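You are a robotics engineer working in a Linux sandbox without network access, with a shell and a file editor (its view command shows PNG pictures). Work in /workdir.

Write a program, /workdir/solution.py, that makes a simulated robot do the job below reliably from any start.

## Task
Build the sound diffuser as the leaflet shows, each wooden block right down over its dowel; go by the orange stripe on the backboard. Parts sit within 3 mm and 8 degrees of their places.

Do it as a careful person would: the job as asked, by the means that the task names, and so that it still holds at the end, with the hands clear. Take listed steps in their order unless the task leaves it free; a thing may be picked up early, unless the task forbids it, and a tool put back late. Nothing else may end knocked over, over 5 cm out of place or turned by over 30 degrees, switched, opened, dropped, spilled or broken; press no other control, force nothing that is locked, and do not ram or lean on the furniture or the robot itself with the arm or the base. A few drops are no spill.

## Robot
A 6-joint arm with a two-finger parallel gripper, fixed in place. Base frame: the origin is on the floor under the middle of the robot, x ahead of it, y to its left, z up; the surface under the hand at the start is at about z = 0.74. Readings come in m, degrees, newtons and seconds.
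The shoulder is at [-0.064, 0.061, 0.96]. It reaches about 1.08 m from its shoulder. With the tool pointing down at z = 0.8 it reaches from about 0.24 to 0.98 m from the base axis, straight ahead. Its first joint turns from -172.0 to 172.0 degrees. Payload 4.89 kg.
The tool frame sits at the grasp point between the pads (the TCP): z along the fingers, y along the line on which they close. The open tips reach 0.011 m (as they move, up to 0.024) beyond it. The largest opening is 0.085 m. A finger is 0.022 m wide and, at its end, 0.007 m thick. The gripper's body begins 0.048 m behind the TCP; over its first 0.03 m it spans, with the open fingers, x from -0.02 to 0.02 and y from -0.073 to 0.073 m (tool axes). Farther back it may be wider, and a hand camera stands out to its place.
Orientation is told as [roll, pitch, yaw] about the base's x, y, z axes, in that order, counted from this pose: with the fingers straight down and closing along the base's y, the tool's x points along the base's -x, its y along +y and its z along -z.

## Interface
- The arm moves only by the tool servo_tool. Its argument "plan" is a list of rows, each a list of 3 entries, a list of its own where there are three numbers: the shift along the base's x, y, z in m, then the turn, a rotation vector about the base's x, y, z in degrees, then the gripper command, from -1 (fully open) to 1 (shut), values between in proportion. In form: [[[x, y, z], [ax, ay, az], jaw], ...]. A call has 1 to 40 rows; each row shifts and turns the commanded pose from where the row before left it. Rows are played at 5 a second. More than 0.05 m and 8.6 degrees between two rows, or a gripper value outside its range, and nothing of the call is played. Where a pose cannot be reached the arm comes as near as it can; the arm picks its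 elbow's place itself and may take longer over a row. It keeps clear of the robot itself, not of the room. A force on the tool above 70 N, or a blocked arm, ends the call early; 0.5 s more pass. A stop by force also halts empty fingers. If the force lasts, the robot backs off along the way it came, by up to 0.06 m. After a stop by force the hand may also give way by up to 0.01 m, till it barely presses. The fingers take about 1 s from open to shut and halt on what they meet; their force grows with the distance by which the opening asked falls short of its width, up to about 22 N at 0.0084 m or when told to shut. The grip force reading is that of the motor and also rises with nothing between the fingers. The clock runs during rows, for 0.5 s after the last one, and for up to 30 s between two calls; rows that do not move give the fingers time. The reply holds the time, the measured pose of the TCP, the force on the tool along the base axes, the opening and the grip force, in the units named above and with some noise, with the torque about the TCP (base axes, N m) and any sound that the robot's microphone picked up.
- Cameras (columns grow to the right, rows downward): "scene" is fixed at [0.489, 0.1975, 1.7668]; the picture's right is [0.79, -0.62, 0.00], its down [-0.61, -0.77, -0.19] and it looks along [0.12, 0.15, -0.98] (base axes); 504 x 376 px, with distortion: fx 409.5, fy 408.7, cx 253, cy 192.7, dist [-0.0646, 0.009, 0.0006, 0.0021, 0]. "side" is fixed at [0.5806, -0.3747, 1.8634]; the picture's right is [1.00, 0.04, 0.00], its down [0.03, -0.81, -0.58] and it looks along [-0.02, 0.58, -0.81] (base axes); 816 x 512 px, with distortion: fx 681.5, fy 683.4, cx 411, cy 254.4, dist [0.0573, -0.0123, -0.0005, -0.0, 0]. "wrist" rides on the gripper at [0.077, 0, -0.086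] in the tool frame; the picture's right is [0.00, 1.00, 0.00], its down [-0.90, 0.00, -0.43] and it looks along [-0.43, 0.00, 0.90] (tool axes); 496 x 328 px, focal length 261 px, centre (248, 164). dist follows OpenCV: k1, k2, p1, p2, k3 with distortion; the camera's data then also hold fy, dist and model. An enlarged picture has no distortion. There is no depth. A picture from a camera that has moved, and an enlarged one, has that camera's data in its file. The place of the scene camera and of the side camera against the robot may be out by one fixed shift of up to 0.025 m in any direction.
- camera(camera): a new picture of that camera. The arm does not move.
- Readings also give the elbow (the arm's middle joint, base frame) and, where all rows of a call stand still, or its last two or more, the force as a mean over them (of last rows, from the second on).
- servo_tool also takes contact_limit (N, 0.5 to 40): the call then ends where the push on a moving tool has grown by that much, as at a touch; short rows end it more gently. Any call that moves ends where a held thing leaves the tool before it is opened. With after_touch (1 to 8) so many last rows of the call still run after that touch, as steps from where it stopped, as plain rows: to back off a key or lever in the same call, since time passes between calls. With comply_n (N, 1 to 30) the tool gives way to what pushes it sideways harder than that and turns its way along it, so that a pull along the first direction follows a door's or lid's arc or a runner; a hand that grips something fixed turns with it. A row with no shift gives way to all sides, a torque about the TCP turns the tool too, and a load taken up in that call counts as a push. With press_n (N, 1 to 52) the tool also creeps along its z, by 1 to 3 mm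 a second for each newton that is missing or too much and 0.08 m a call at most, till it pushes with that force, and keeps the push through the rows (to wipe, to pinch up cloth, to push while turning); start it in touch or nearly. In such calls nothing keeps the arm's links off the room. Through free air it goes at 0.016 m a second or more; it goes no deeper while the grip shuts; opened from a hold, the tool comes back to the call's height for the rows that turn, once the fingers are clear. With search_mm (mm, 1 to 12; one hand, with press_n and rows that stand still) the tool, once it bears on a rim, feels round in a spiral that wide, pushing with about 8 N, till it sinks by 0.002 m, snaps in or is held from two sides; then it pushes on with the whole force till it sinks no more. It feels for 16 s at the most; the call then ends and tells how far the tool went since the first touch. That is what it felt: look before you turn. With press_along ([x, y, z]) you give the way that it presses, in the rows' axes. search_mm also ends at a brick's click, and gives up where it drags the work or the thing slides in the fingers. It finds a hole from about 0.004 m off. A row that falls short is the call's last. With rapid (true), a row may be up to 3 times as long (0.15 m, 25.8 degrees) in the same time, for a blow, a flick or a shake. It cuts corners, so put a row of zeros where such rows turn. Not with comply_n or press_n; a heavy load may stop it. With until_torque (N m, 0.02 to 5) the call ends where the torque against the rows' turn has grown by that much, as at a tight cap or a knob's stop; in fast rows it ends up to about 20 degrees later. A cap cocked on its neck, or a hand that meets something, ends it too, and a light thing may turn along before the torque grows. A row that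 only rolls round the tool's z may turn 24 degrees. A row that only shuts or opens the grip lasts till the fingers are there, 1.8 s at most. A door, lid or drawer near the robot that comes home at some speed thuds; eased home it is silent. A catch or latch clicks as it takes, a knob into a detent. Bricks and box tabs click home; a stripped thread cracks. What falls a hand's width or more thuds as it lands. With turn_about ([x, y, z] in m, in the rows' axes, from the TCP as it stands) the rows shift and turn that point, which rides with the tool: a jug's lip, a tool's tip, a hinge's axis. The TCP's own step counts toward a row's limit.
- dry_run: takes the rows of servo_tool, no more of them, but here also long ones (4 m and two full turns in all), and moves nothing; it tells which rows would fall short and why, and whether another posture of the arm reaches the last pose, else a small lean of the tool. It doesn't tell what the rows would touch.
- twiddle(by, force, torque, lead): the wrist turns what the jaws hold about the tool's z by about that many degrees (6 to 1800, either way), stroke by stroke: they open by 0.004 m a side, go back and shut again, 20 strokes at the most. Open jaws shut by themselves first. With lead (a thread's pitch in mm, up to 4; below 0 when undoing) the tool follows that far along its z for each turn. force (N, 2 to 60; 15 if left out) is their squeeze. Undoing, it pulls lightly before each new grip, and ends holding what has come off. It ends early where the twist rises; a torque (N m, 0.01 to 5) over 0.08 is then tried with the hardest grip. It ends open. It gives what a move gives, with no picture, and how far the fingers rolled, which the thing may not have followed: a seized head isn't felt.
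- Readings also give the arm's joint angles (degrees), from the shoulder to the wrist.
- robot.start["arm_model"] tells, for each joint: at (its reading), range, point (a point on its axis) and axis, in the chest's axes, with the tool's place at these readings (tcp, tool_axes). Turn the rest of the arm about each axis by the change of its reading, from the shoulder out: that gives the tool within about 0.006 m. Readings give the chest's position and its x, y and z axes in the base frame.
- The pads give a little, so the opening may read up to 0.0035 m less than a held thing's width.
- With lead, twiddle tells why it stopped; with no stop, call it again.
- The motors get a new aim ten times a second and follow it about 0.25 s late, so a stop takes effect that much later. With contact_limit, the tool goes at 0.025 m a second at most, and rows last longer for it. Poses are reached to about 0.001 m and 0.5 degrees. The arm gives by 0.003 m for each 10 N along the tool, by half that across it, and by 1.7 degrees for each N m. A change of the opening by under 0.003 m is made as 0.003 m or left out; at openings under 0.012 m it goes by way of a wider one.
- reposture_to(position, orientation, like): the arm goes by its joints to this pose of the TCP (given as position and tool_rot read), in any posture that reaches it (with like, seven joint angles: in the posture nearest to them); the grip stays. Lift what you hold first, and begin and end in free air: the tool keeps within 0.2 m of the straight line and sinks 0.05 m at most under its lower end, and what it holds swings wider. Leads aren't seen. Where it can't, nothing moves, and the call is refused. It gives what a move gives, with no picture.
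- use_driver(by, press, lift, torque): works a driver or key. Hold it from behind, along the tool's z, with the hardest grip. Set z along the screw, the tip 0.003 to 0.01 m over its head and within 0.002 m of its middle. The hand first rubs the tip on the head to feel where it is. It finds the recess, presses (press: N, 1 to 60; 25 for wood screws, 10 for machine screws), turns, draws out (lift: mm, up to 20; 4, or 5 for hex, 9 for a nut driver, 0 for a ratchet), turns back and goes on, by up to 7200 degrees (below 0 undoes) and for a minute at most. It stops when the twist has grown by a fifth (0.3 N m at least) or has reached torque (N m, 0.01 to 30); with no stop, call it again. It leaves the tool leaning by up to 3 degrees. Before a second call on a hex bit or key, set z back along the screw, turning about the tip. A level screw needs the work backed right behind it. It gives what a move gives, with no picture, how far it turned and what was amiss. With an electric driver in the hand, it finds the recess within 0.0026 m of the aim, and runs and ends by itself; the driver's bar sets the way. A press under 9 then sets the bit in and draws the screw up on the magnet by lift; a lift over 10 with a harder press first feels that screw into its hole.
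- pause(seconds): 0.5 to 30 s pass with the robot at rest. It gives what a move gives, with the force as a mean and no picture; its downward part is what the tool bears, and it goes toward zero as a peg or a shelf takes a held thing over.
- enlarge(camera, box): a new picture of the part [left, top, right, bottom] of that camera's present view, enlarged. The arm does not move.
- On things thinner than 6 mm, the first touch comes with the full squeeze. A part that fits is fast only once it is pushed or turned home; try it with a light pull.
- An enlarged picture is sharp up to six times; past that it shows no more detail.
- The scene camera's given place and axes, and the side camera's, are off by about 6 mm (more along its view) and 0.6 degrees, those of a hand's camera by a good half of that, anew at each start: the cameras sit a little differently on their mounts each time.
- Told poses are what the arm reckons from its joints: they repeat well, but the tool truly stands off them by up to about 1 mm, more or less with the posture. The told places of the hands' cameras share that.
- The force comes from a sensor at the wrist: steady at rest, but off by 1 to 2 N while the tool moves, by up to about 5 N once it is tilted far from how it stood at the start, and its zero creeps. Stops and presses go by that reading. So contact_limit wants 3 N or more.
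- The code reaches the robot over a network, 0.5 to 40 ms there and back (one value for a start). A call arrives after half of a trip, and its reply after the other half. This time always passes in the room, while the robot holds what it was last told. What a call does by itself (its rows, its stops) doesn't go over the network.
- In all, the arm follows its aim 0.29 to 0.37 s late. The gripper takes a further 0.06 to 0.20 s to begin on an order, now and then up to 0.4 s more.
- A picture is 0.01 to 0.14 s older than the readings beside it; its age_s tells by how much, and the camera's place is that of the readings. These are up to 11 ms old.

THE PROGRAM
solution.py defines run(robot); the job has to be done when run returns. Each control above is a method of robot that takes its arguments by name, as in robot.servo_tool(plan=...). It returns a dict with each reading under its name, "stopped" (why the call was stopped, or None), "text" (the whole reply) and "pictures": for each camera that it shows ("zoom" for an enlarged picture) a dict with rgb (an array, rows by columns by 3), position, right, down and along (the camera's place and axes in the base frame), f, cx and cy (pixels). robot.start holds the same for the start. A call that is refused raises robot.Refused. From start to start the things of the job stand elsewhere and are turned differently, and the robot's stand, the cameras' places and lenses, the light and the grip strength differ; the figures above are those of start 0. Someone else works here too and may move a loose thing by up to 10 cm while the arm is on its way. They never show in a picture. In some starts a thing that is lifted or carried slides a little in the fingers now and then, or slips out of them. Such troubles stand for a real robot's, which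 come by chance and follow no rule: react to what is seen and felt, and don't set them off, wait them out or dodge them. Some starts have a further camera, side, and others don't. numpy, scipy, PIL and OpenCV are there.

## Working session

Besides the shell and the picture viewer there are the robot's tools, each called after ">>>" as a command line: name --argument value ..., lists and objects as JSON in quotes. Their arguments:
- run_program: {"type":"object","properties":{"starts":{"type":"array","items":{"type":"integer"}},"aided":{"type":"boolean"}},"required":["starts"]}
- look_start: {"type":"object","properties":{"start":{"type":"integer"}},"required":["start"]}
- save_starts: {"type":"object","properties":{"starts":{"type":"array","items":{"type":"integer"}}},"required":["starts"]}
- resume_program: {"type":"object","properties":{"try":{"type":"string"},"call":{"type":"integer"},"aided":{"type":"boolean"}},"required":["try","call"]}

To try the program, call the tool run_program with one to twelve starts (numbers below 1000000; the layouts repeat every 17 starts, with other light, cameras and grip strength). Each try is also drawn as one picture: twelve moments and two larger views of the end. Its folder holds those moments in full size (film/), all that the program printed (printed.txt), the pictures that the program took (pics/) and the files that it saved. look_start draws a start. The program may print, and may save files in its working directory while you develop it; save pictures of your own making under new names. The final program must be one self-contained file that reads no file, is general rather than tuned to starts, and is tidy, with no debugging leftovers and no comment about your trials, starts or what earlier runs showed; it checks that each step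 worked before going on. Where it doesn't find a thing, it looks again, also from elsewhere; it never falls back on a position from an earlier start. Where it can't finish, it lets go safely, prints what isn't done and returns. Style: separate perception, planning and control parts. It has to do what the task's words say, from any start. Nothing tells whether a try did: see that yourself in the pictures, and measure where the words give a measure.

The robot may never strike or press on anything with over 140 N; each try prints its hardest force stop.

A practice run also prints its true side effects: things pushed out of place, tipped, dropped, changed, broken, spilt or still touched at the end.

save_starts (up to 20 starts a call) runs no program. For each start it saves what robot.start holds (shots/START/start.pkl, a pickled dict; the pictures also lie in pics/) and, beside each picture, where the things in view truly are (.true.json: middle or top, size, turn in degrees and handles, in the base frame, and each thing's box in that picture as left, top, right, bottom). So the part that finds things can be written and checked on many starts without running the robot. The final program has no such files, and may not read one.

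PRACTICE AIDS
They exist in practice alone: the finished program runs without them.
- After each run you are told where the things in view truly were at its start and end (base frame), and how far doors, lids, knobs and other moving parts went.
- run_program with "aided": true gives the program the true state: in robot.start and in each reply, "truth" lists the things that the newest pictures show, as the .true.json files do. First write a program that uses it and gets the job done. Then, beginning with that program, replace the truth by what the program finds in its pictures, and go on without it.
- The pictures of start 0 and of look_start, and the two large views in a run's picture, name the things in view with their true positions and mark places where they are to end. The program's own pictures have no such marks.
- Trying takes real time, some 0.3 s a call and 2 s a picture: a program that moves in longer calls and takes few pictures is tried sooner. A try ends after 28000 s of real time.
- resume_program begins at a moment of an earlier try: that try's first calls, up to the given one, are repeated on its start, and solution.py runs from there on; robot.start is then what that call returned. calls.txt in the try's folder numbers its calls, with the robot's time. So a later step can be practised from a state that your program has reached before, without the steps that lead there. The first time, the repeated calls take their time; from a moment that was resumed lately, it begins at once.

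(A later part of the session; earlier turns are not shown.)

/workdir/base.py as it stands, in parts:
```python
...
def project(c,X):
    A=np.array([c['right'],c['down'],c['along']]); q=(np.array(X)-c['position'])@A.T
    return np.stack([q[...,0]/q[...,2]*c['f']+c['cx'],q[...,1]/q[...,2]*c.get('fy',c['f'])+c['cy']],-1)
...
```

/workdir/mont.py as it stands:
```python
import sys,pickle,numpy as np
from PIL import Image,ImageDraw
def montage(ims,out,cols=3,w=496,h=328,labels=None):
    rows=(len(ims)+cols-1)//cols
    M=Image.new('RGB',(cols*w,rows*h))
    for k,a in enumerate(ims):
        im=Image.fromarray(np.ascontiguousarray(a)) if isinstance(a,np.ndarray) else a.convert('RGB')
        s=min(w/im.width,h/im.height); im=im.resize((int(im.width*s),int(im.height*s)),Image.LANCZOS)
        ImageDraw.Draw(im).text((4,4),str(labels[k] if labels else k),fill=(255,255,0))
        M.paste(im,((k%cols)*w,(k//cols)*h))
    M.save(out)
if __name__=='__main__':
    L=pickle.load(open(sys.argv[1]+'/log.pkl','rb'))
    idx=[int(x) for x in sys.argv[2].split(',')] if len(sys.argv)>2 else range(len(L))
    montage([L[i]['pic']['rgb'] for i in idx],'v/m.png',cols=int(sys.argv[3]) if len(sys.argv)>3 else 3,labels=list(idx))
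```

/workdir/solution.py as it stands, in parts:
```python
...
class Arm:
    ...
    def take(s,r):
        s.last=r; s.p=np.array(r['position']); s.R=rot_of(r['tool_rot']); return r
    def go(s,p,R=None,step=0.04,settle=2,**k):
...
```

View /workdir/v/m.png

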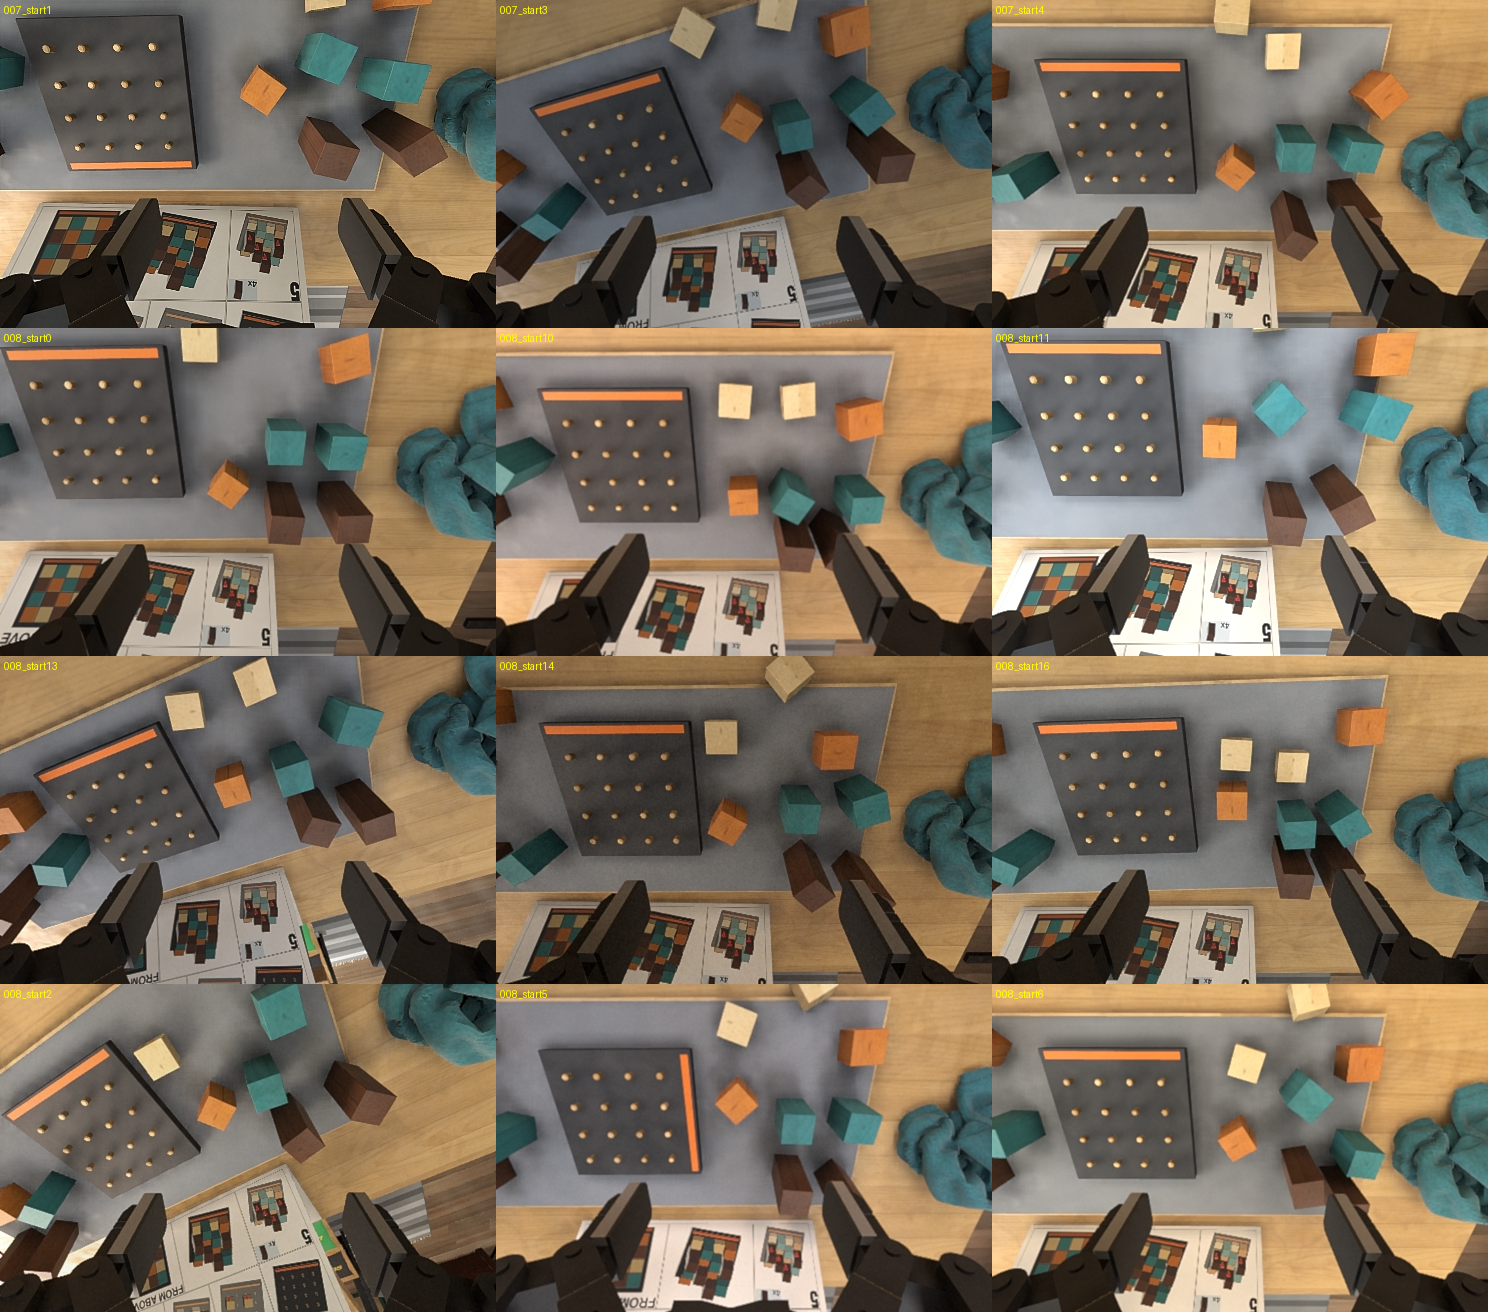

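```bash
cd /workdir
cat > data.py <<'E'
import glob,pickle,os,numpy as np
def runs(pat='runs/00[78]*'):
    for d in sorted(glob.glob(pat)):
        if os.path.exists(d+'/log.pkl'): yield d[5:],pickle.load(open(d+'/log.pkl','rb'))
def truth(L):
    T={}
    for l in L:
        for t in l['truth'] or []: T[tuple(t['centre'])]=t
    T=list(T.values())
    return [t for t in T if 'board' in t['name']][0],[t for t in T if 'block' in t['name']]
E
python3 - <<'E'
from base import *
from data import *
import matplotlib
E
python3 - <<'E'
from base import *
from data import *
def samp(c,X):
    u=project(c,np.array(X)); h,w=c['rgb'].shape[:2]
    ok=(u[:,0]>3)&(u[:,0]<w-3)&(u[:,1]>3)&(u[:,1]<(200 if c['f']<300 else h-3))
    if ok.sum()==0: return None
    u=u[ok].astype(int); return np.median(cv2.blur(c['rgb'],(3,3))[u[:,1],u[:,0]].astype(float),0)
np.set_printoptions(precision=2,suppress=True,linewidth=200)
def ch(v,w): v=np.log(v+4)-np.log(w+4); return np.array([v[0]-v[1],v[2]-v[1],v[1]])
for name,L in runs():
    b,bl=truth(L); B=np.array(b['centre']); ex=np.array([.707,-.707,0]); ey=np.array([.707,.707,0])
    matp=[[*(B+ex*s+ey*t)[:2],0.751] for s in(-0.11,0.11) for t in(-0.08,0,0.08)]
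    S=[l['pic'] for l in L if l['tag']=='survey']; C=[l['pic'] for l in L if l['tag']=='calib']
    w=samp(S[2],matp)
    out={}
    for h in(0.025,0.05,0.075,0.1):
        v=[samp(c,[np.array(t['centre'])+[0,0,h/2]]) for c in S for t in bl if t['size'][2]==h and not t['tilt']]
        v=np.array([ch(x,w) for x in v if x is not None]); out[h]=np.median(v,0)
    tb=samp(S[2],[[*(B+ex*s+ey*0.155)[:2],0.74] for s in(-0.2,-0.1,0,0.1,0.2)]+[[*(B+ex*s-ey*0.155)[:2],0.74] for s in(-0.2,-0.1,0,0.1,0.2)])
    print(name[9:].ljust(3),w,'mat levels',[int(samp(c,matp)[1]) for c in C+S[1:4]],*out.values(),'table',ch(tb,w) if tb is not None else None)
E
```

```text
1   [95. 96. 97.] mat levels [102, 106, 93, 94, 96, 96, 96, 89] nan [ 0.46 -0.67  0.3 ] [-0.56 -0.05  0.26] [ 0.33 -0.24 -0.21] table [ 0.22 -0.34  0.25]
3   [78.5 82.  86.5] mat levels [74, 72, 43, 86, 60, 81, 82, 88] [ 0.15 -0.28  0.56] [ 0.47 -0.6   0.12] [-0.56 -0.01  0.13] [ 0.31 -0.18 -0.39] table [ 0.04 -0.04  0.2 ]
4   [108.  104.5  99.5] mat levels [108, 117, 117, 119, 113, 112, 104, 121] [ 0.12 -0.28  0.69] [ 0.44 -0.59  0.17] [-0.55  0.01  0.23] nan table [ 0.2  -0.37  0.35]
0   [102.  101.  102.5] mat levels [88, 96, 98, 104, 96, 93, 101, 99] [ 0.11 -0.29  0.71] [ 0.44 -0.62  0.26] [-0.55 -0.04  0.23] [ 0.33 -0.23 -0.3 ] table [ 0.02 -0.03  0.34]
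10  [113. 106. 104.] mat levels [109, 107, 118, 106, 110, 109, 106, 106] [ 0.09 -0.28  0.69] [ 0.42 -0.61  0.19] [-0.52 -0.02  0.23] nan table [ 0.2  -0.38  0.43]
11  [120.5 124.  128. ] mat levels [135, 146, 95, 113, 122, 136, 124, 127] [ 0.12 -0.28  0.6 ] [ 0.42 -0.59  0.26] [-0.56 -0.01  0.28] [ 0.31 -0.2  -0.19] table [-0.   -0.    0.24]
13  [88.  88.5 87. ] mat levels [84, 94, 75, 79, 88, 84, 88, 89] [ 0.15 -0.25  0.71] [ 0.45 -0.53  0.29] [-0.48  0.02  0.31] [ 0.3  -0.14 -0.13] table [0.04 0.01 0.36]
14  [67.5 65.  62.5] mat levels [74, 63, 46, 68, 62, 89, 65, 51] [ 0.15 -0.32  0.76] [ 0.48 -0.64  0.34] [-0.55 -0.02  0.29] nan table [ 0.23 -0.39  0.38]
16  [102.  100.5  98. ] mat levels [105, 80, 79, 102, 95, 99, 100, 107] [ 0.12 -0.27  0.68] [ 0.45 -0.61  0.23] [-0.57 -0.    0.21] nan table [ 0.2  -0.36  0.43]
2   [121. 118. 116.] mat levels [106, 113, 107, 103, 113, 96, 118, 109] [ 0.02 -0.29  0.7 ] [ 0.41 -0.57  0.19] [-0.5  -0.04  0.21] [ 0.32 -0.24 -0.29] table [ 0.08 -0.03  0.16]
5   [121.5 118.5 122. ] mat levels [115, 105, 123, 111, 81, 123, 118, 109] [ 0.13 -0.3   0.5 ] [ 0.44 -0.61  0.02] [-0.56 -0.02  0.07] nan table [ 0.21 -0.38  0.04]
6   [115.5 111.  104. ] mat levels [131, 123, 126, 124, 123, 120, 111, 128] [ 0.07 -0.28  0.7 ] [ 0.43 -0.57  0.23] [-0.53  0.01  0.25] nan table [ 0.21 -0.37  0.29]
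7   [102.5 104.  106.5] mat levels [118, 120, 129, 103, 117, 111, 104, 115] [ 0.14 -0.29  0.74] [ 0.48 -0.63  0.29] [-0.52 -0.03  0.3 ] [ 0.31 -0.2  -0.08] table [ 0.02 -0.03  0.38]Traceback (most recent call last):
  File "<stdin>", line 3, in <module>
ModuleNotFoundError: No module named 'matplotlib'
numpy/_core/fromnumeric.py:3860: RuntimeWarning: Mean of empty slice.
  return _methods._mean(a, axis=axis, dtype=dtype,
numpy/_core/_methods.py:144: RuntimeWarning: invalid value encountered in scalar divide
  ret = ret.dtype.type(ret / rcount)
```

```bash
cd /workdir; mkdir -p src
cat > src/a_geometry.py <<'E'
"""Builds the sound diffuser: reads the leaflet's plan and sets each block over its dowel.

Parts: known sizes, geometry, perception, planning, control and the job itself.
Lengths are in metres, angles in degrees, poses are 4 x 4 matrices in the base frame.
"""
import itertools
from dataclasses import dataclass, field

import cv2
import numpy as np
from scipy.optimize import least_squares
from scipy.spatial.transform import Rotation

# ======================================================================================
# Known sizes
# ======================================================================================

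KINDS = ("cream", "orange", "teal", "brown")  # in the order of the leaflet's steps
HEIGHT = {"cream": 0.025, "orange": 0.050, "teal": 0.075, "brown": 0.100}
SIDE = 0.038
HOLE_RADIUS = 0.0045

# The backboard's frame lies in its top face, amid the dowels, with the stripe toward -y.
PITCH = 0.040
DOWEL_RADIUS, DOWEL_HEIGHT, DOWEL_CHAMFER = 0.004, 0.012, 0.001
SLAB_LOW, SLAB_HIGH = (-0.092, -0.100, -0.018), (0.092, 0.092, 0.0)
STRIPE_LOW, STRIPE_HIGH = (-0.086, -0.097, 0.0), (0.086, -0.087, 0.0004)
CELLS = tuple(itertools.product(range(4), range(4)))  # (column, row from the stripe)
MAT_THICKNESS = 0.011
TABLE_Z = 0.74

CAMERA_PLACE = np.array([0.077, 0.0, -0.086])  # the wrist camera in the tool frame
CAMERA_ALONG = np.array([-0.43, 0.0, 0.903])
FULL_OPENING = 0.085


# ======================================================================================
# Geometry
# ======================================================================================

UP = np.array([0.0, 0.0, 1.0])
FINGERS_DOWN = np.diag([-1.0, 1.0, -1.0])
CORNERS = np.array(list(itertools.product((-1.0, 1.0), repeat=3)))


def unit(vectors):
    return vectors / (np.linalg.norm(vectors, axis=-1, keepdims=True) + 1e-12)


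def turn(vector):
    """Rotation matrices of rotation vectors."""
    return Rotation.from_rotvec(vector, degrees=True).as_matrix()


def turn_vector(matrix):
    return Rotation.from_matrix(matrix).as_rotvec(degrees=True)


def angle_between(a, b):
    return float(np.degrees(np.arccos(np.clip(unit(a) @ unit(b), -1, 1))))


def heading(vector):
    return float(np.degrees(np.arctan2(vector[1], vector[0])))


def level_direction(angle):
    return np.array([np.cos(np.radians(angle)), np.sin(np.radians(angle)), 0.0])


def wrap(angle, period=360.0):
    return (angle + period / 2) % period - period / 2


def make_pose(position=(0, 0, 0), axes=np.eye(3)):
    pose = np.eye(4)
    pose[:3, :3], pose[:3, 3] = axes, position
    return pose


def inverse(pose):
    return make_pose(-pose[:3, :3].T @ pose[:3, 3], pose[:3, :3].T)


def carry(pose, points):
    """Points of the pose's own frame, told in the outer frame."""
    return np.asarray(points) @ pose[:3, :3].T + pose[:3, 3]


def shifted(pose, shift):
    return make_pose(pose[:3, 3] + shift, pose[:3, :3])


def nudged(pose, shift, rotation):
    """The pose shifted, and turned about its own origin, both in the outer axes."""
    return make_pose(pose[:3, 3] + shift, turn(rotation) @ pose[:3, :3])


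def distance(a, b):
    return float(np.linalg.norm(a[:3, 3] - b[:3, 3]))


def tool_axes(yaw, pitch=0.0, roll=0.0):
    return Rotation.from_euler("ZYX", [yaw, pitch, roll], degrees=True).as_matrix() @ FINGERS_DOWN


@dataclass
class Box:
    pose: np.ndarray
    half: np.ndarray

    @staticmethod
    def between(low, high):
        low, high = np.array(low, float), np.array(high, float)
        return Box(make_pose((low + high) / 2), np.abs(high - low) / 2)

    def moved(self, pose):
        return Box(pose @ self.pose, self.half)

    def grown(self, margin):
        return Box(self.pose, self.half + margin)

    def corners(self):
        return carry(self.pose, CORNERS * self.half)

    def entry(self, origin, rays):
        """For rays from one origin: the multiple of each at which it enters the box."""
        start = carry(inverse(self.pose), origin)
        local = rays @ self.pose[:3, :3]
        local[np.abs(local) < 1e-9] = 1e-9
        middle, spread = -start / local, self.half / np.abs(local)
        enter, leave = (middle - spread).max(-1), (middle + spread).min(-1)
        return np.where((enter < leave) & (leave > 0), enter, np.inf)


def gaps(poses, halves, obstacles):
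    """Least gap between the boxes (poses, halves) and each obstacle, by separating axes."""
    other_poses = np.array([box.pose for box in obstacles])
    other_halves = np.array([box.half for box in obstacles])
    offsets = poses[:, None, :3, 3] - other_poses[None, :, :3, 3]
    outside = np.abs(np.einsum("nmi,mij->nmj", offsets, other_poses[:, :3, :3])) - other_halves
    gap = np.linalg.norm(np.maximum(outside, 0), axis=2) - np.linalg.norm(halves, axis=1)[:, None]
    n, m = np.nonzero(gap < 0.03)
    mine, theirs = poses[n, :3, :3], other_poses[m, :3, :3]
    a, b = mine.transpose(0, 2, 1), theirs.transpose(0, 2, 1)
    crossed = np.cross(a[:, :, None], b[:, None]).reshape(-1, 9, 3)
    axes = np.concatenate([a, b, crossed], axis=1)
    sound = np.linalg.norm(axes, axis=2) > 1e-3
    axes = unit(axes)
    apart = (np.abs(axes @ offsets[n, m][:, :, None]) - np.abs(axes @ mine) @ halves[n][:, :, None]
             - np.abs(axes @ theirs) @ other_halves[m][:, :, None])[..., 0]
    gap[n, m] = np.maximum(gap[n, m], np.where(sound, apart, -np.inf).max(1, initial=-np.inf))
    return gap.min(0)


def tip_reach(opening):
    """How far the finger tips stand beyond the TCP."""
    return float(np.interp(opening, [0.0, 0.038, 0.056, 0.085], [0.024, 0.0225, 0.0195, 0.011]))


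def finger_boxes(opening):
    """Pads first, then the links behind them, in the tool frame."""
    tip, inner = tip_reach(opening), opening / 2
    parts = [(0.011, inner, inner + 0.0075, 0.0, 0.038),
             (0.008, inner + 0.007, inner + 0.0145, 0.006, 0.040),
             (0.014, inner, inner + 0.035, 0.038, 0.058),
             (0.019, inner, max(0.066, inner + 0.035), 0.054, 0.082),
             (0.020, inner - 0.010, 0.076, 0.080, 0.112)]
    return [Box.between((-x, side * y0, tip - back), (x, side * y1, tip - front))
            for x, y0, y1, front, back in parts for side in (-1, 1)]


def hand_boxes(opening):
    """Fingers, palm, body, plug and camera, in the tool frame."""
    return finger_boxes(opening) + [
        Box.between((-0.019, -0.030, -0.090), (0.019, 0.030, tip_reach(opening) - 0.046)),
        Box.between((-0.039, -0.039, -0.200), (0.039, 0.039, -0.088)),
        Box.between((-0.058, -0.016, -0.130), (-0.033, 0.016, -0.086)),
        Box.between((0.039, -0.015, -0.125), (0.101, 0.015, -0.084))]


def block_half(kind):
    return np.array([SIDE, SIDE, HEIGHT[kind]]) / 2


def cell_place(cell):
    return np.array([(cell[0] - 1.5) * PITCH, (cell[1] - 1.5) * PITCH, 0.0])


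def seat_pose(cell, kind):
    """A block right down over its dowel, in the backboard's frame."""
    return make_pose(cell_place(cell) + UP * HEIGHT[kind] / 2)


@dataclass(eq=False)
class Block:
    """The frame lies in the block's middle; the hole is in the face toward -z."""
    kind: str
    pose: np.ndarray

    @property
    def box(self):
        return Box(self.pose, block_half(self.kind))

    @property
    def centre(self):
        return self.pose[:3, 3]

    @property
    def tilt(self):
        return angle_between(self.pose[:3, 2], UP)


@dataclass
class World:
    """What the robot believes about the things on the table."""
    board: np.ndarray = None
    plan: dict = None
    seated: dict = field(default_factory=dict)
    loose: list = field(default_factory=list)
    leaflet: Box = None
    ground: object = None

    @property
    def mat_z(self):
        return self.board[2, 3] + SLAB_LOW[2]

    @property
    def table_z(self):
        return self.mat_z - MAT_THICKNESS

    def seated_boxes(self):
        return [Box(self.board @ seat_pose(cell, kind), block_half(kind))
                for cell, kind in self.seated.items()]

    def slab(self):
        return Box.between(SLAB_LOW, SLAB_HIGH).moved(self.board)

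    def dowel_boxes(self, but=None):
        half = np.array([DOWEL_RADIUS, DOWEL_RADIUS, DOWEL_HEIGHT / 2])
        return [Box(self.board @ make_pose(cell_place(cell) + UP * half[2]), half)
                for cell in CELLS if cell not in self.seated and cell != but]

    def block_boxes(self, but=None):
        return [block.box for block in self.loose if block is not but] + self.seated_boxes()

E
cat > src/b_vision.py <<'E'

# ======================================================================================
# Perception: pictures, models and fitting
# ======================================================================================

# Hue (degrees) and saturation in the plane of log(R/G), log(B/G):
# hue, its tolerance, then the saturation's ramp up and ramp down.
COLOURS = {
    "cream": (-67.0, 10.0, (0.10, 0.20, 0.50, 0.75)),
    "orange": (-51.0, 9.0, (0.45, 0.62, 2.50, 3.00)),
    "teal": (181.0, 18.0, (0.10, 0.22, 2.50, 3.00)),
    "brown": (-33.0, 15.0, (0.08, 0.17, 0.80, 1.10)),
    "wood": (-61.0, 12.0, (0.15, 0.25, 0.80, 1.10)),
    "grey": (0.0, 1e6, (-1.0, -0.5, 0.11, 0.18)),
}
LOG_FLOOR = 6.0


def blurred(image, sigma):
    return cv2.GaussianBlur(image, (0, 0), sigma)


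def lookup(image, pixels):
    """The image's values at continuous pixel coordinates of any shape (..., 2)."""
    flat = (pixels.reshape(-1, 2) - 0.5).astype(np.float32)
    width = 1024
    padded = np.zeros((len(flat) + width - len(flat) % width, 2), np.float32)
    padded[:len(flat)] = flat
    values = cv2.remap(image, padded.reshape(-1, width, 2), None, cv2.INTER_LINEAR,
                       borderMode=cv2.BORDER_REPLICATE)
    return values.reshape(len(padded), -1)[:len(flat)].reshape(pixels.shape[:-1] + image.shape[2:])


def log_chroma(rgb):
    logs = np.log(rgb + LOG_FLOOR)
    return np.stack([logs[..., 0] - logs[..., 1], logs[..., 2] - logs[..., 1]], -1)


def colour_likeness(chroma, name):
    hue, tolerance, ramp = COLOURS[name]
    off = wrap(np.degrees(np.arctan2(chroma[..., 1], chroma[..., 0])) - hue) / tolerance
    strength = np.interp(np.linalg.norm(chroma, axis=-1), ramp, [0, 1, 1, 0])
    return (strength / (1 + off ** 4)).astype(np.float32)


class Picture:
    """One camera picture with its geometry, and maps that are worked out on demand."""

    def __init__(self, shot, hand=(), cast=(0.0, 0.0)):
        self.rgb = np.asarray(shot["rgb"], np.float32)
        self.size = np.array(self.rgb.shape[1::-1])
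        axes = Rotation.from_matrix(np.array([shot["right"], shot["down"], shot["along"]]).T)
        self.pose = make_pose(shot["position"], axes.as_matrix())
        self.focal = np.array([shot["f"], shot.get("fy", shot["f"])], float)
        self.centre = np.array([shot["cx"], shot["cy"]], float)
        self.radial = list(shot["dist"][:2]) if "dist" in shot else None
        self.hand = list(hand)
        self.cast = np.array(cast, np.float32)
        self._maps = {}

    @property
    def position(self):
        return self.pose[:3, 3]

    def project(self, points):
        """Pixels and depths of points."""
        local = (points - self.position) @ self.pose[:3, :3]
        flat = local[..., :2] / np.maximum(local[..., 2:], 1e-3)
        if self.radial:
            r2 = np.minimum((flat ** 2).sum(-1, keepdims=True), 1.5)
            flat = flat * (1 + self.radial[0] * r2 + self.radial[1] * r2 ** 2)
        return flat * self.focal + self.centre, local[..., 2]

    def rays(self, pixels):
        """Rays of unit depth through pixels, leaving out the lens's distortion."""
        flat = (np.asarray(pixels, float) - self.centre) / self.focal
        return np.concatenate([flat, np.ones_like(flat[..., :1])], -1) @ self.pose[:3, :3].T

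    def contains(self, pixels, margin=3.0):
        return ((pixels > margin) & (pixels < self.size - margin)).all(-1)

    def scale_at(self, point):
        """Pixels per metre."""
        return self.focal[0] / max(float(self.project(point)[1]), 0.05)

    def shows(self, points, screens=()):
        """Which points lie in the picture and behind neither the hand nor a screen."""
        pixels, depth = self.project(points)
        seen = self.contains(pixels) & (depth > 0.03)
        for box in self.hand + list(screens):
            seen &= box.entry(self.position, points - self.position) > 0.995
        return seen

    def depth_map(self, screens):
        """Depth of the hand and the screens, at half the picture's resolution."""
        depth = np.full(self.size[::-1] // 2, 9.0, np.float32)
        for box in self.hand + list(screens):
            pixels, depths = self.project(box.corners())
            low = np.clip(pixels.min(0) // 2, 0, self.size // 2).astype(int)
            high = np.clip(pixels.max(0) // 2 + 1, 0, self.size // 2).astype(int)
            if depths.max() > 0.01 and (high > low).all():
                grid = np.stack(np.meshgrid(*map(np.arange, low, high)), -1) * 2 + 1.0
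                part = depth[low[1]:high[1], low[0]:high[0]]
                np.minimum(part, box.entry(self.position, self.rays(grid)), out=part)
        return depth

    def _cached(self, key, make):
        if key not in self._maps:
            self._maps[key] = make()
        return self._maps[key]

    def chroma(self):
        return self._cached("chroma", lambda: log_chroma(blurred(self.rgb, 1.0)) - self.cast)

    def brightness(self):
        return self._cached("brightness",
                            lambda: np.log(blurred(self.rgb, 0.8).mean(2) + LOG_FLOOR))

    def colour(self, name):
        return self._cached(name, lambda: colour_likeness(self.chroma(), name))

    def _thin_edges(self):
        logs = np.log(blurred(self.rgb, 1.1) + 2 * LOG_FLOOR)
        dx, dy = cv2.Sobel(logs, -1, 1, 0) / 8, cv2.Sobel(logs, -1, 0, 1) / 8
        xx, yy, xy = (dx * dx).mean(2), (dy * dy).mean(2), (dx * dy).mean(2)
        double = np.arctan2(2 * xy, xx - yy)
        slope = np.sqrt(np.hypot(xx - yy, 2 * xy))
        across = np.stack([np.cos(double / 2), np.sin(double / 2)], -1)
        grid = np.stack(np.meshgrid(*map(np.arange, self.size)), -1) + 0.5
        ridge = (slope >= lookup(slope, grid + across * 0.8)) & (slope > lookup(slope, grid - across * 0.8))
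        weight = ridge * slope ** 2 / (slope ** 2 + 0.012 ** 2)
        return np.stack([weight * np.cos(double), weight * np.sin(double)], -1).astype(np.float32)

    def edges(self, sigma):
        """Edge directions as doubled angles, spread so that a clear straight edge gives 1."""
        sigma = 2 ** (round(2 * np.log2(max(sigma, 1.0))) / 2)
        thin = self._cached("thin", self._thin_edges)
        return self._cached(sigma, lambda: blurred(thin, sigma) * np.float32(sigma * 2.5))


@dataclass
class Model:
    """Points on a thing's edges and coloured patches, in its own frame."""
    points: np.ndarray
    tangents: np.ndarray
    sides: np.ndarray  # two normals a point; it shows where one of them faces the camera
    weights: np.ndarray
    patches: np.ndarray
    normals: np.ndarray
    colours: np.ndarray
    bodies: list  # boxes that may hide parts of the thing itself

    def __add__(self, other):
        arrays = [np.concatenate([a, b]) for a, b in
                  zip(list(vars(self).values())[:-1], list(vars(other).values())[:-1])]
        return Model(*arrays, self.bodies + other.bodies)


def box_model(box, colour, spacing, top_only=False, weight=1.0):
    edges, patches, axes = [], [], np.eye(3)
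    for along, (i, j) in ((0, (1, 2)), (1, (0, 2)), (2, (0, 1))):
        count = max(2, int(round(2 * box.half[along] / spacing)))
        for a, b in itertools.product((-1, 1), repeat=2):
            if top_only and (j != 2 or b < 0):
                continue
            for t in (np.arange(count) + 0.5) / count * 1.8 - 0.9:
                place = (axes[along] * t + axes[i] * a + axes[j] * b) * box.half
                edges.append((place, axes[along], (axes[i] * a, axes[j] * b)))
        for side in (-1, 1):
            if top_only and (along != 2 or side < 0):
                continue
            for a, b in itertools.product((-0.55, 0.55), repeat=2):
                place = (axes[along] * side + axes[i] * a + axes[j] * b) * box.half
                patches.append((place, axes[along] * side))
    points, tangents, sides = map(np.array, zip(*edges))
    places, normals = map(np.array, zip(*patches))
    turned = box.pose[:3, :3].T
    return Model(carry(box.pose, points), tangents @ turned, sides @ turned,
                 np.full(len(points), weight), carry(box.pose, places), normals @ turned,
                 np.array([colour] * len(places)), [])


def block_model(kind, spacing):
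    return box_model(Box(make_pose(), block_half(kind)), kind, spacing)


def dowel_model(cell):
    """The rim's far half, which stands out against the dark backboard."""
    outward = np.array([level_direction(a) for a in range(0, 360, 36)])
    top = cell_place(cell) + UP * DOWEL_HEIGHT
    facing = unit(0.12 * UP - outward)
    return Model(top + outward * DOWEL_RADIUS - UP * DOWEL_CHAMFER, np.cross(UP, outward),
                 np.stack([facing, facing], 1), np.full(len(outward), 0.5),
                 top[None], UP[None], np.array(["wood"]), [])


def board_model(seated, spacing, dowel_rims=True):
    slab = box_model(Box.between(SLAB_LOW, SLAB_HIGH), "grey", spacing, top_only=True)
    slab.patches = np.array([[x, y, 0] for x in (-0.086, 0.086) for y in (-0.04, 0.06)])
    stripe = box_model(Box.between(STRIPE_LOW, STRIPE_HIGH), "orange", spacing, top_only=True)
    model = slab + stripe
    for cell in CELLS:
        if cell in seated:
            box = Box(seat_pose(cell, seated[cell]), block_half(seated[cell]))
            part = box_model(box, seated[cell], spacing, top_only=True, weight=0.4)
            part.bodies = [box.grown(-0.0005)]
        else:
            part = dowel_model(cell)
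            part.weights *= dowel_rims
        model = model + part
    return model


class Matcher:
    """Rates many poses of one model against some pictures at once."""

    def __init__(self, model, pictures, screens=()):
        self.model = model
        self.views = [(picture, picture.depth_map(screens)) for picture in pictures]
        self.screens = list(screens)

    @staticmethod
    def _open_to_view(picture, depth_map, pixels, depth):
        cells = np.clip(pixels // 2, 0, picture.size // 2 - 1).astype(np.intp)
        return picture.contains(pixels) & (depth < depth_map[cells[..., 1], cells[..., 0]] + 0.002)

    def rate(self, poses, tolerance):
        """For each pose: how well the edges fit, how well the colours, and how much shows."""
        model = self.model
        axes = poses[:, :3, :3].transpose(0, 2, 1).astype(np.float32)
        places = poses[:, None, :3, 3].astype(np.float32)
        points, patches = model.points @ axes + places, model.patches @ axes + places
        ahead = points + 0.001 * (model.tangents @ axes)
        middle = np.median(places[:, 0], axis=0)
        sums = np.zeros((5, len(poses)))
        for picture, depth_map in self.views:
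            eye = np.einsum("nij,nj->ni", axes, picture.position - places[:, 0])
            reach = np.linalg.norm(eye, axis=1, keepdims=True)
            a, b = [(eye @ model.sides[:, k].T - (model.sides[:, k] * model.points).sum(1)) / reach
                    for k in (0, 1)]
            pixels, depth = picture.project(points)
            step = picture.project(ahead)[0] - pixels
            length = np.linalg.norm(step, axis=-1) + 1e-9
            scale = picture.scale_at(middle)
            weight = (np.maximum(a, b) > 0.05) * model.weights * length / (0.001 * scale)
            whole = weight.sum(1) + 1e-9
            weight = weight * self._open_to_view(picture, depth_map, pixels, depth)
            field_ = lookup(picture.edges(tolerance * scale), pixels)
            x, y = step[..., 0] / length, step[..., 1] / length
            fit = np.clip(field_[..., 0] * (y * y - x * x) - field_[..., 1] * 2 * x * y, 0, 1)
            sums[0] += (weight * fit).sum(1) / whole
            sums[1] += weight.sum(1) / whole

            pixels, depth = picture.project(patches)
            facing = (eye @ model.normals.T - (model.normals * model.patches).sum(1)) / reach
            weight = np.maximum(facing - 0.1, 0) * self._open_to_view(picture, depth_map, pixels, depth)
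            for name in set(model.colours):
                mine = model.colours == name
                sums[2] += (weight[:, mine] * lookup(picture.colour(name), pixels[:, mine])).sum(1)
            sums[3] += weight.sum(1)
        return sums[0] / (sums[1] + 0.05), sums[2] / (sums[3] + 0.05), sums[1]

    def merit(self, poses, tolerance):
        edges, colour, shown = self.rate(poses, tolerance)
        enough = np.minimum(1.0, shown / (0.35 * min(len(self.views), 3)))
        return edges * (0.15 + 0.85 * colour) * enough

    def search(self, poses, shake, tolerances, rng, count=700, keep=50):
        """Anneals a population; shake holds the spreads of shift and turn per tolerance."""
        for tolerance in tolerances:
            merits = np.concatenate([self.merit(part, tolerance) for part in
                                     np.array_split(poses, 1 + len(poses) // 1500)])
            best = poses[np.argsort(-merits)[:keep]]
            poses = best[np.arange(count) % len(best)].copy()
            noise = rng.normal(size=(count, 6)) * shake * tolerance * rng.uniform(0.3, 1.2, (count, 1))
            noise[:len(best)] = 0
            poses[:, :3, 3] += noise[:, :3]
            poses[:, :3, :3] = turn(noise[:, 3:]) @ poses[:, :3, :3]
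        return best


def measure_edges(picture, model, pose, screens, window):
    """Finds the model's edges within a window: model points, image normals, pixels, weights."""
    points = carry(pose, model.points)
    view = unit(carry(inverse(pose), picture.position) - model.points)
    facing = np.einsum("nki,ni->nk", model.sides, view)
    hiding = list(screens) + [body.moved(pose) for body in model.bodies]
    use = (facing.max(1) > 0.08) & (np.abs(facing).min(1) > 0.04) & (model.weights > 0)
    use[use] = picture.shows(points[use], hiding)
    pixels = picture.project(points[use])[0]
    tangent = unit(picture.project(points[use] + 0.001 * model.tangents[use] @ pose[:3, :3].T)[0] - pixels)
    normal = tangent[:, ::-1] * [1, -1]
    scale = picture.scale_at(pose[:3, 3])
    reach = max(window * scale, 1.5)
    offsets = np.arange(-np.ceil(reach) - 2, np.ceil(reach) + 2.1, 0.5)
    taps = np.linspace(-1, 1, 5) * max(0.001 * scale, 1.0)
    grid = (pixels[:, None, None] + offsets[None, :, None, None] * normal[:, None, None]
            + taps[None, None, :, None] * tangent[:, None, None])
    profile = lookup(picture.rgb, grid).mean(2)
    slope = np.linalg.norm(profile[:, 4:] - profile[:, :-4], axis=2) / np.sqrt(3)
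    contrast = slope / (profile[:, 2:-2].mean(2) + 2 * LOG_FLOOR)
    offsets = offsets[2:-2]
    peak = np.zeros_like(slope, bool)
    peak[:, 1:-1] = (slope[:, 1:-1] >= slope[:, :-2]) & (slope[:, 1:-1] > slope[:, 2:])
    strength = peak * contrast / (contrast + 0.06)
    best = np.argmax(strength * np.exp(-0.5 * (offsets / reach) ** 2), axis=1).clip(1, len(offsets) - 2)
    rows = np.arange(len(best))
    before, at, after = slope[rows, best - 1], slope[rows, best], slope[rows, best + 1]
    fine = np.clip(0.25 * (after - before) / np.maximum(2 * at - before - after, 1e-6), -0.25, 0.25)
    found = pixels + (offsets[best] + fine)[:, None] * normal
    return model.points[use], normal, found, strength[rows, best] * model.weights[use]


def refine(model, pose, pictures, screens=(), windows=(0.003, 0.002, 0.0015, 0.001, 0.001),
           stiffness=(1e-3,) * 6):
    """Draws the pose onto the pictures' edges.

    stiffness holds it to where it began, along and about the base axes, in units of one
    edge point for a millimetre or a degree.
    """
    units = np.array([0.001] * 3 + [1.0] * 3)
    total = np.zeros(6)
    for window in windows:
        found = [(picture, measure_edges(picture, model, pose, screens, window)) for picture in pictures]
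        for _ in range(3):
            normal_matrix = np.diag(stiffness) + 0.01 * np.eye(6)
            pull = -np.array(stiffness) * total
            for picture, (own, normal, pixels, weight) in found:
                points = carry(pose, own)
                projected, depth = picture.project(points)
                miss = ((pixels - projected) * normal).sum(1) * depth / picture.focal[0]
                flat = (projected - picture.centre) / picture.focal
                way = np.c_[normal, -(normal * flat).sum(1)] @ picture.pose[:3, :3].T
                rows = np.c_[way, np.radians(np.cross(points - pose[:3, 3], way)) * 1000]
                slack = max(0.35 * window, 0.5 / picture.scale_at(pose[:3, 3]))
                weight = weight / (1 + (miss / slack) ** 2)
                normal_matrix = normal_matrix + (rows * weight[:, None]).T @ rows
                pull = pull + (rows * weight[:, None]).T @ (miss * 1000)
            step = np.linalg.solve(normal_matrix, pull)
            total += step
            pose = nudged(pose, (step * units)[:3], step[3:])
    return pose

E
cat > build.sh <<'E'
#!/bin/bash
cd /workdir; cat src/[a-y]_*.py > lib.py
if [ "$1" = dbg ]; then cat lib.py src/z_debug.py > solution.py; else cp lib.py solution.py; fi
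E
chmod +x build.sh; cat src/[a-y]_*.py > lib.py
cat > t_util.py <<'E'
from lib import *
from data import *
from mont import montage
np.set_printoptions(precision=2,suppress=True,linewidth=200)
def true_board(b): 
    R=turn([0,0,b['yaw']]); return make_pose(np.array([*b['centre'][:2],0.769])+R@[0,0.004,0],R)
def kind_of(t): return KINDS[int(round(t['size'][2]/0.025))-1]
def mkpic(l,mount=np.eye(4),cast=(0,0)):
    tool=make_pose(l['p'],l['R'])
    p=Picture(l['pic'],[b.grown(0.001).moved(tool) for b in finger_boxes(l['width'])] if l['cam']=='wrist' else [],cast)
    if l['cam']=='wrist': p.pose=p.pose@mount
    return p
def draw(p,boxes,scale=1,col=(0,255,0),im=None):
    if im is None: im=cv2.resize(np.clip(p.rgb,0,255).astype(np.uint8),None,fx=scale,fy=scale,interpolation=cv2.INTER_CUBIC)
    for b in boxes:
        u,d=p.project(b.corners()); u=u*scale-0.5
        if d.min()<0.01: continue
        eye=carry(inverse(b.pose),p.position)
        for i in range(8):
            for j in range(i):
                df=CORNERS[i]!=CORNERS[j]
                if df.sum()==1 and ((eye*CORNERS[i]>b.half)&~df).any():
                    cv2.line(im,tuple(int(v) for v in np.clip(u[i]*16,-1e6,1e6)),tuple(int(v) for v in np.clip(u[j]*16,-1e6,1e6)),col,1,cv2.LINE_AA,4)
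    return im
E
cat > t1.py <<'E'
from t_util import *
import time
rng=np.random.default_rng(0)
for name,L in list(runs())[:6]:
    b,bl=truth(L); B=true_board(b)
    for l in [l for l in L if l['tag']=='calib'][:3]:
        p=mkpic(l); t0=time.time()
        m=Matcher(board_model({},0.02,False),[p])
        poses=np.array([nudged(B,[*rng.uniform(-.03,.03,2),0],[0,0,rng.uniform(-6,6)]) for _ in range(1500)])
        best=m.search(poses,np.array([1,1,1,0,0,600.]),(0.004,0.003,0.002,0.001),rng,count=400,keep=30)[0]
        t1=time.time()
        fine=board_model({},0.008)
        T=refine(fine,best,[p],stiffness=(1e-3,1e-3,1e-3,1e4,1e4,1e-3))
        print(name,(inverse(B)@best)[:3,3]*1000,(inverse(B)@T)[:3,3]*1000,turn_vector((inverse(B)@T)[:3,:3]),np.ravel(Matcher(fine,[p]).rate(T[None],0.0007)),round(t1-t0,2),round(time.time()-t1,2))
E
python3 t1.py
```

```text
007_start1 [ 0.7   1.25 -6.09] [ 0.7   1.55 -4.94] [ 0.   -0.    0.05] [0.85 1.   0.7 ] 0.22 0.02
007_start1 [-2.44  2.3  -4.05] [-2.81  1.7  -4.72] [ 0.   -0.    0.07] [0.84 1.   0.77] 0.21 0.02
007_start1 [ 3.08 -1.02 -3.48] [ 1.98 -1.27 -4.63] [ 0.   -0.    0.02] [0.74 0.99 0.9 ] 0.2 0.02
007_start3 [-1.18  5.26  0.75] [-0.75  5.33  1.  ] [0.  0.  0.2] [0.79 0.99 0.91] 0.18 0.02
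007_start3 [-4.33 -0.01 -0.53] [-3.47  0.2   0.67] [-0.    0.    0.17] [0.76 0.99 0.89] 0.2 0.02
007_start3 [ 5.59  3.11 -0.2 ] [5.16 3.05 0.59] [ 0.   -0.    0.12] [0.76 0.99 1.  ] 0.19 0.02
007_start4 [-0.03 -0.11 -0.59] [ 0.02 -0.63 -0.16] [-0.   0.   0.1] [0.77 1.   0.86] 0.21 0.02
007_start4 [ 0.59  0.67 -0.39] [1.84 0.51 0.89] [0.   0.   0.06] [0.74 0.99 0.89] 0.21 0.02
007_start4 [-0.56 -0.22  0.38] [-1.19  0.17  0.67] [-0.    0.    0.06] [0.77 1.   0.9 ] 0.2 0.02
008_start0 [1.24 0.3  4.21] [1.08 0.13 5.56] [-0.    0.   -0.21] [0.79 1.   0.45] 0.19 0.02
008_start0 [-1.46  1.53  4.19] [0.43 1.6  5.99] [-0.    0.   -0.23] [0.82 1.   0.65] 0.19 0.02
008_start0 [ 0.46 -1.12  5.22] [ 1.03 -0.64  5.35] [-0.    0.   -0.08] [0.79 0.99 0.76] 0.19 0.02
008_start10 [ 0.56 -0.29  0.05] [ 0.49 -0.6   0.77] [0.   0.   0.02] [0.79 0.98 0.83] 0.19 0.02
008_start10 [1.3  0.74 1.33] [2.31 1.07 1.23] [-0.    0.   -0.02] [0.75 0.98 0.87] 0.19 0.02
008_start10 [-1.04  0.07  0.75] [-1.14  0.21  1.46] [ 0.    0.   -0.05] [0.77 0.98 0.98] 0.2 0.02
008_start11 [ 2.    3.48 -7.92] [ 1.74  2.68 -6.68] [-0.    0.   -0.21] [0.79 0.98 0.43] 0.2 0.02
008_start11 [-0.35  1.73 -5.57] [-2.41  1.99 -6.2 ] [-0.   -0.   -0.21] [0.81 0.56 0.59] 0.22 0.02
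008_start11 [ 1.37 -3.1  -7.89] [ 1.42 -1.99 -6.25] [ 0.    0.   -0.09] [0.7  0.87 0.72] 0.19 0.02
```

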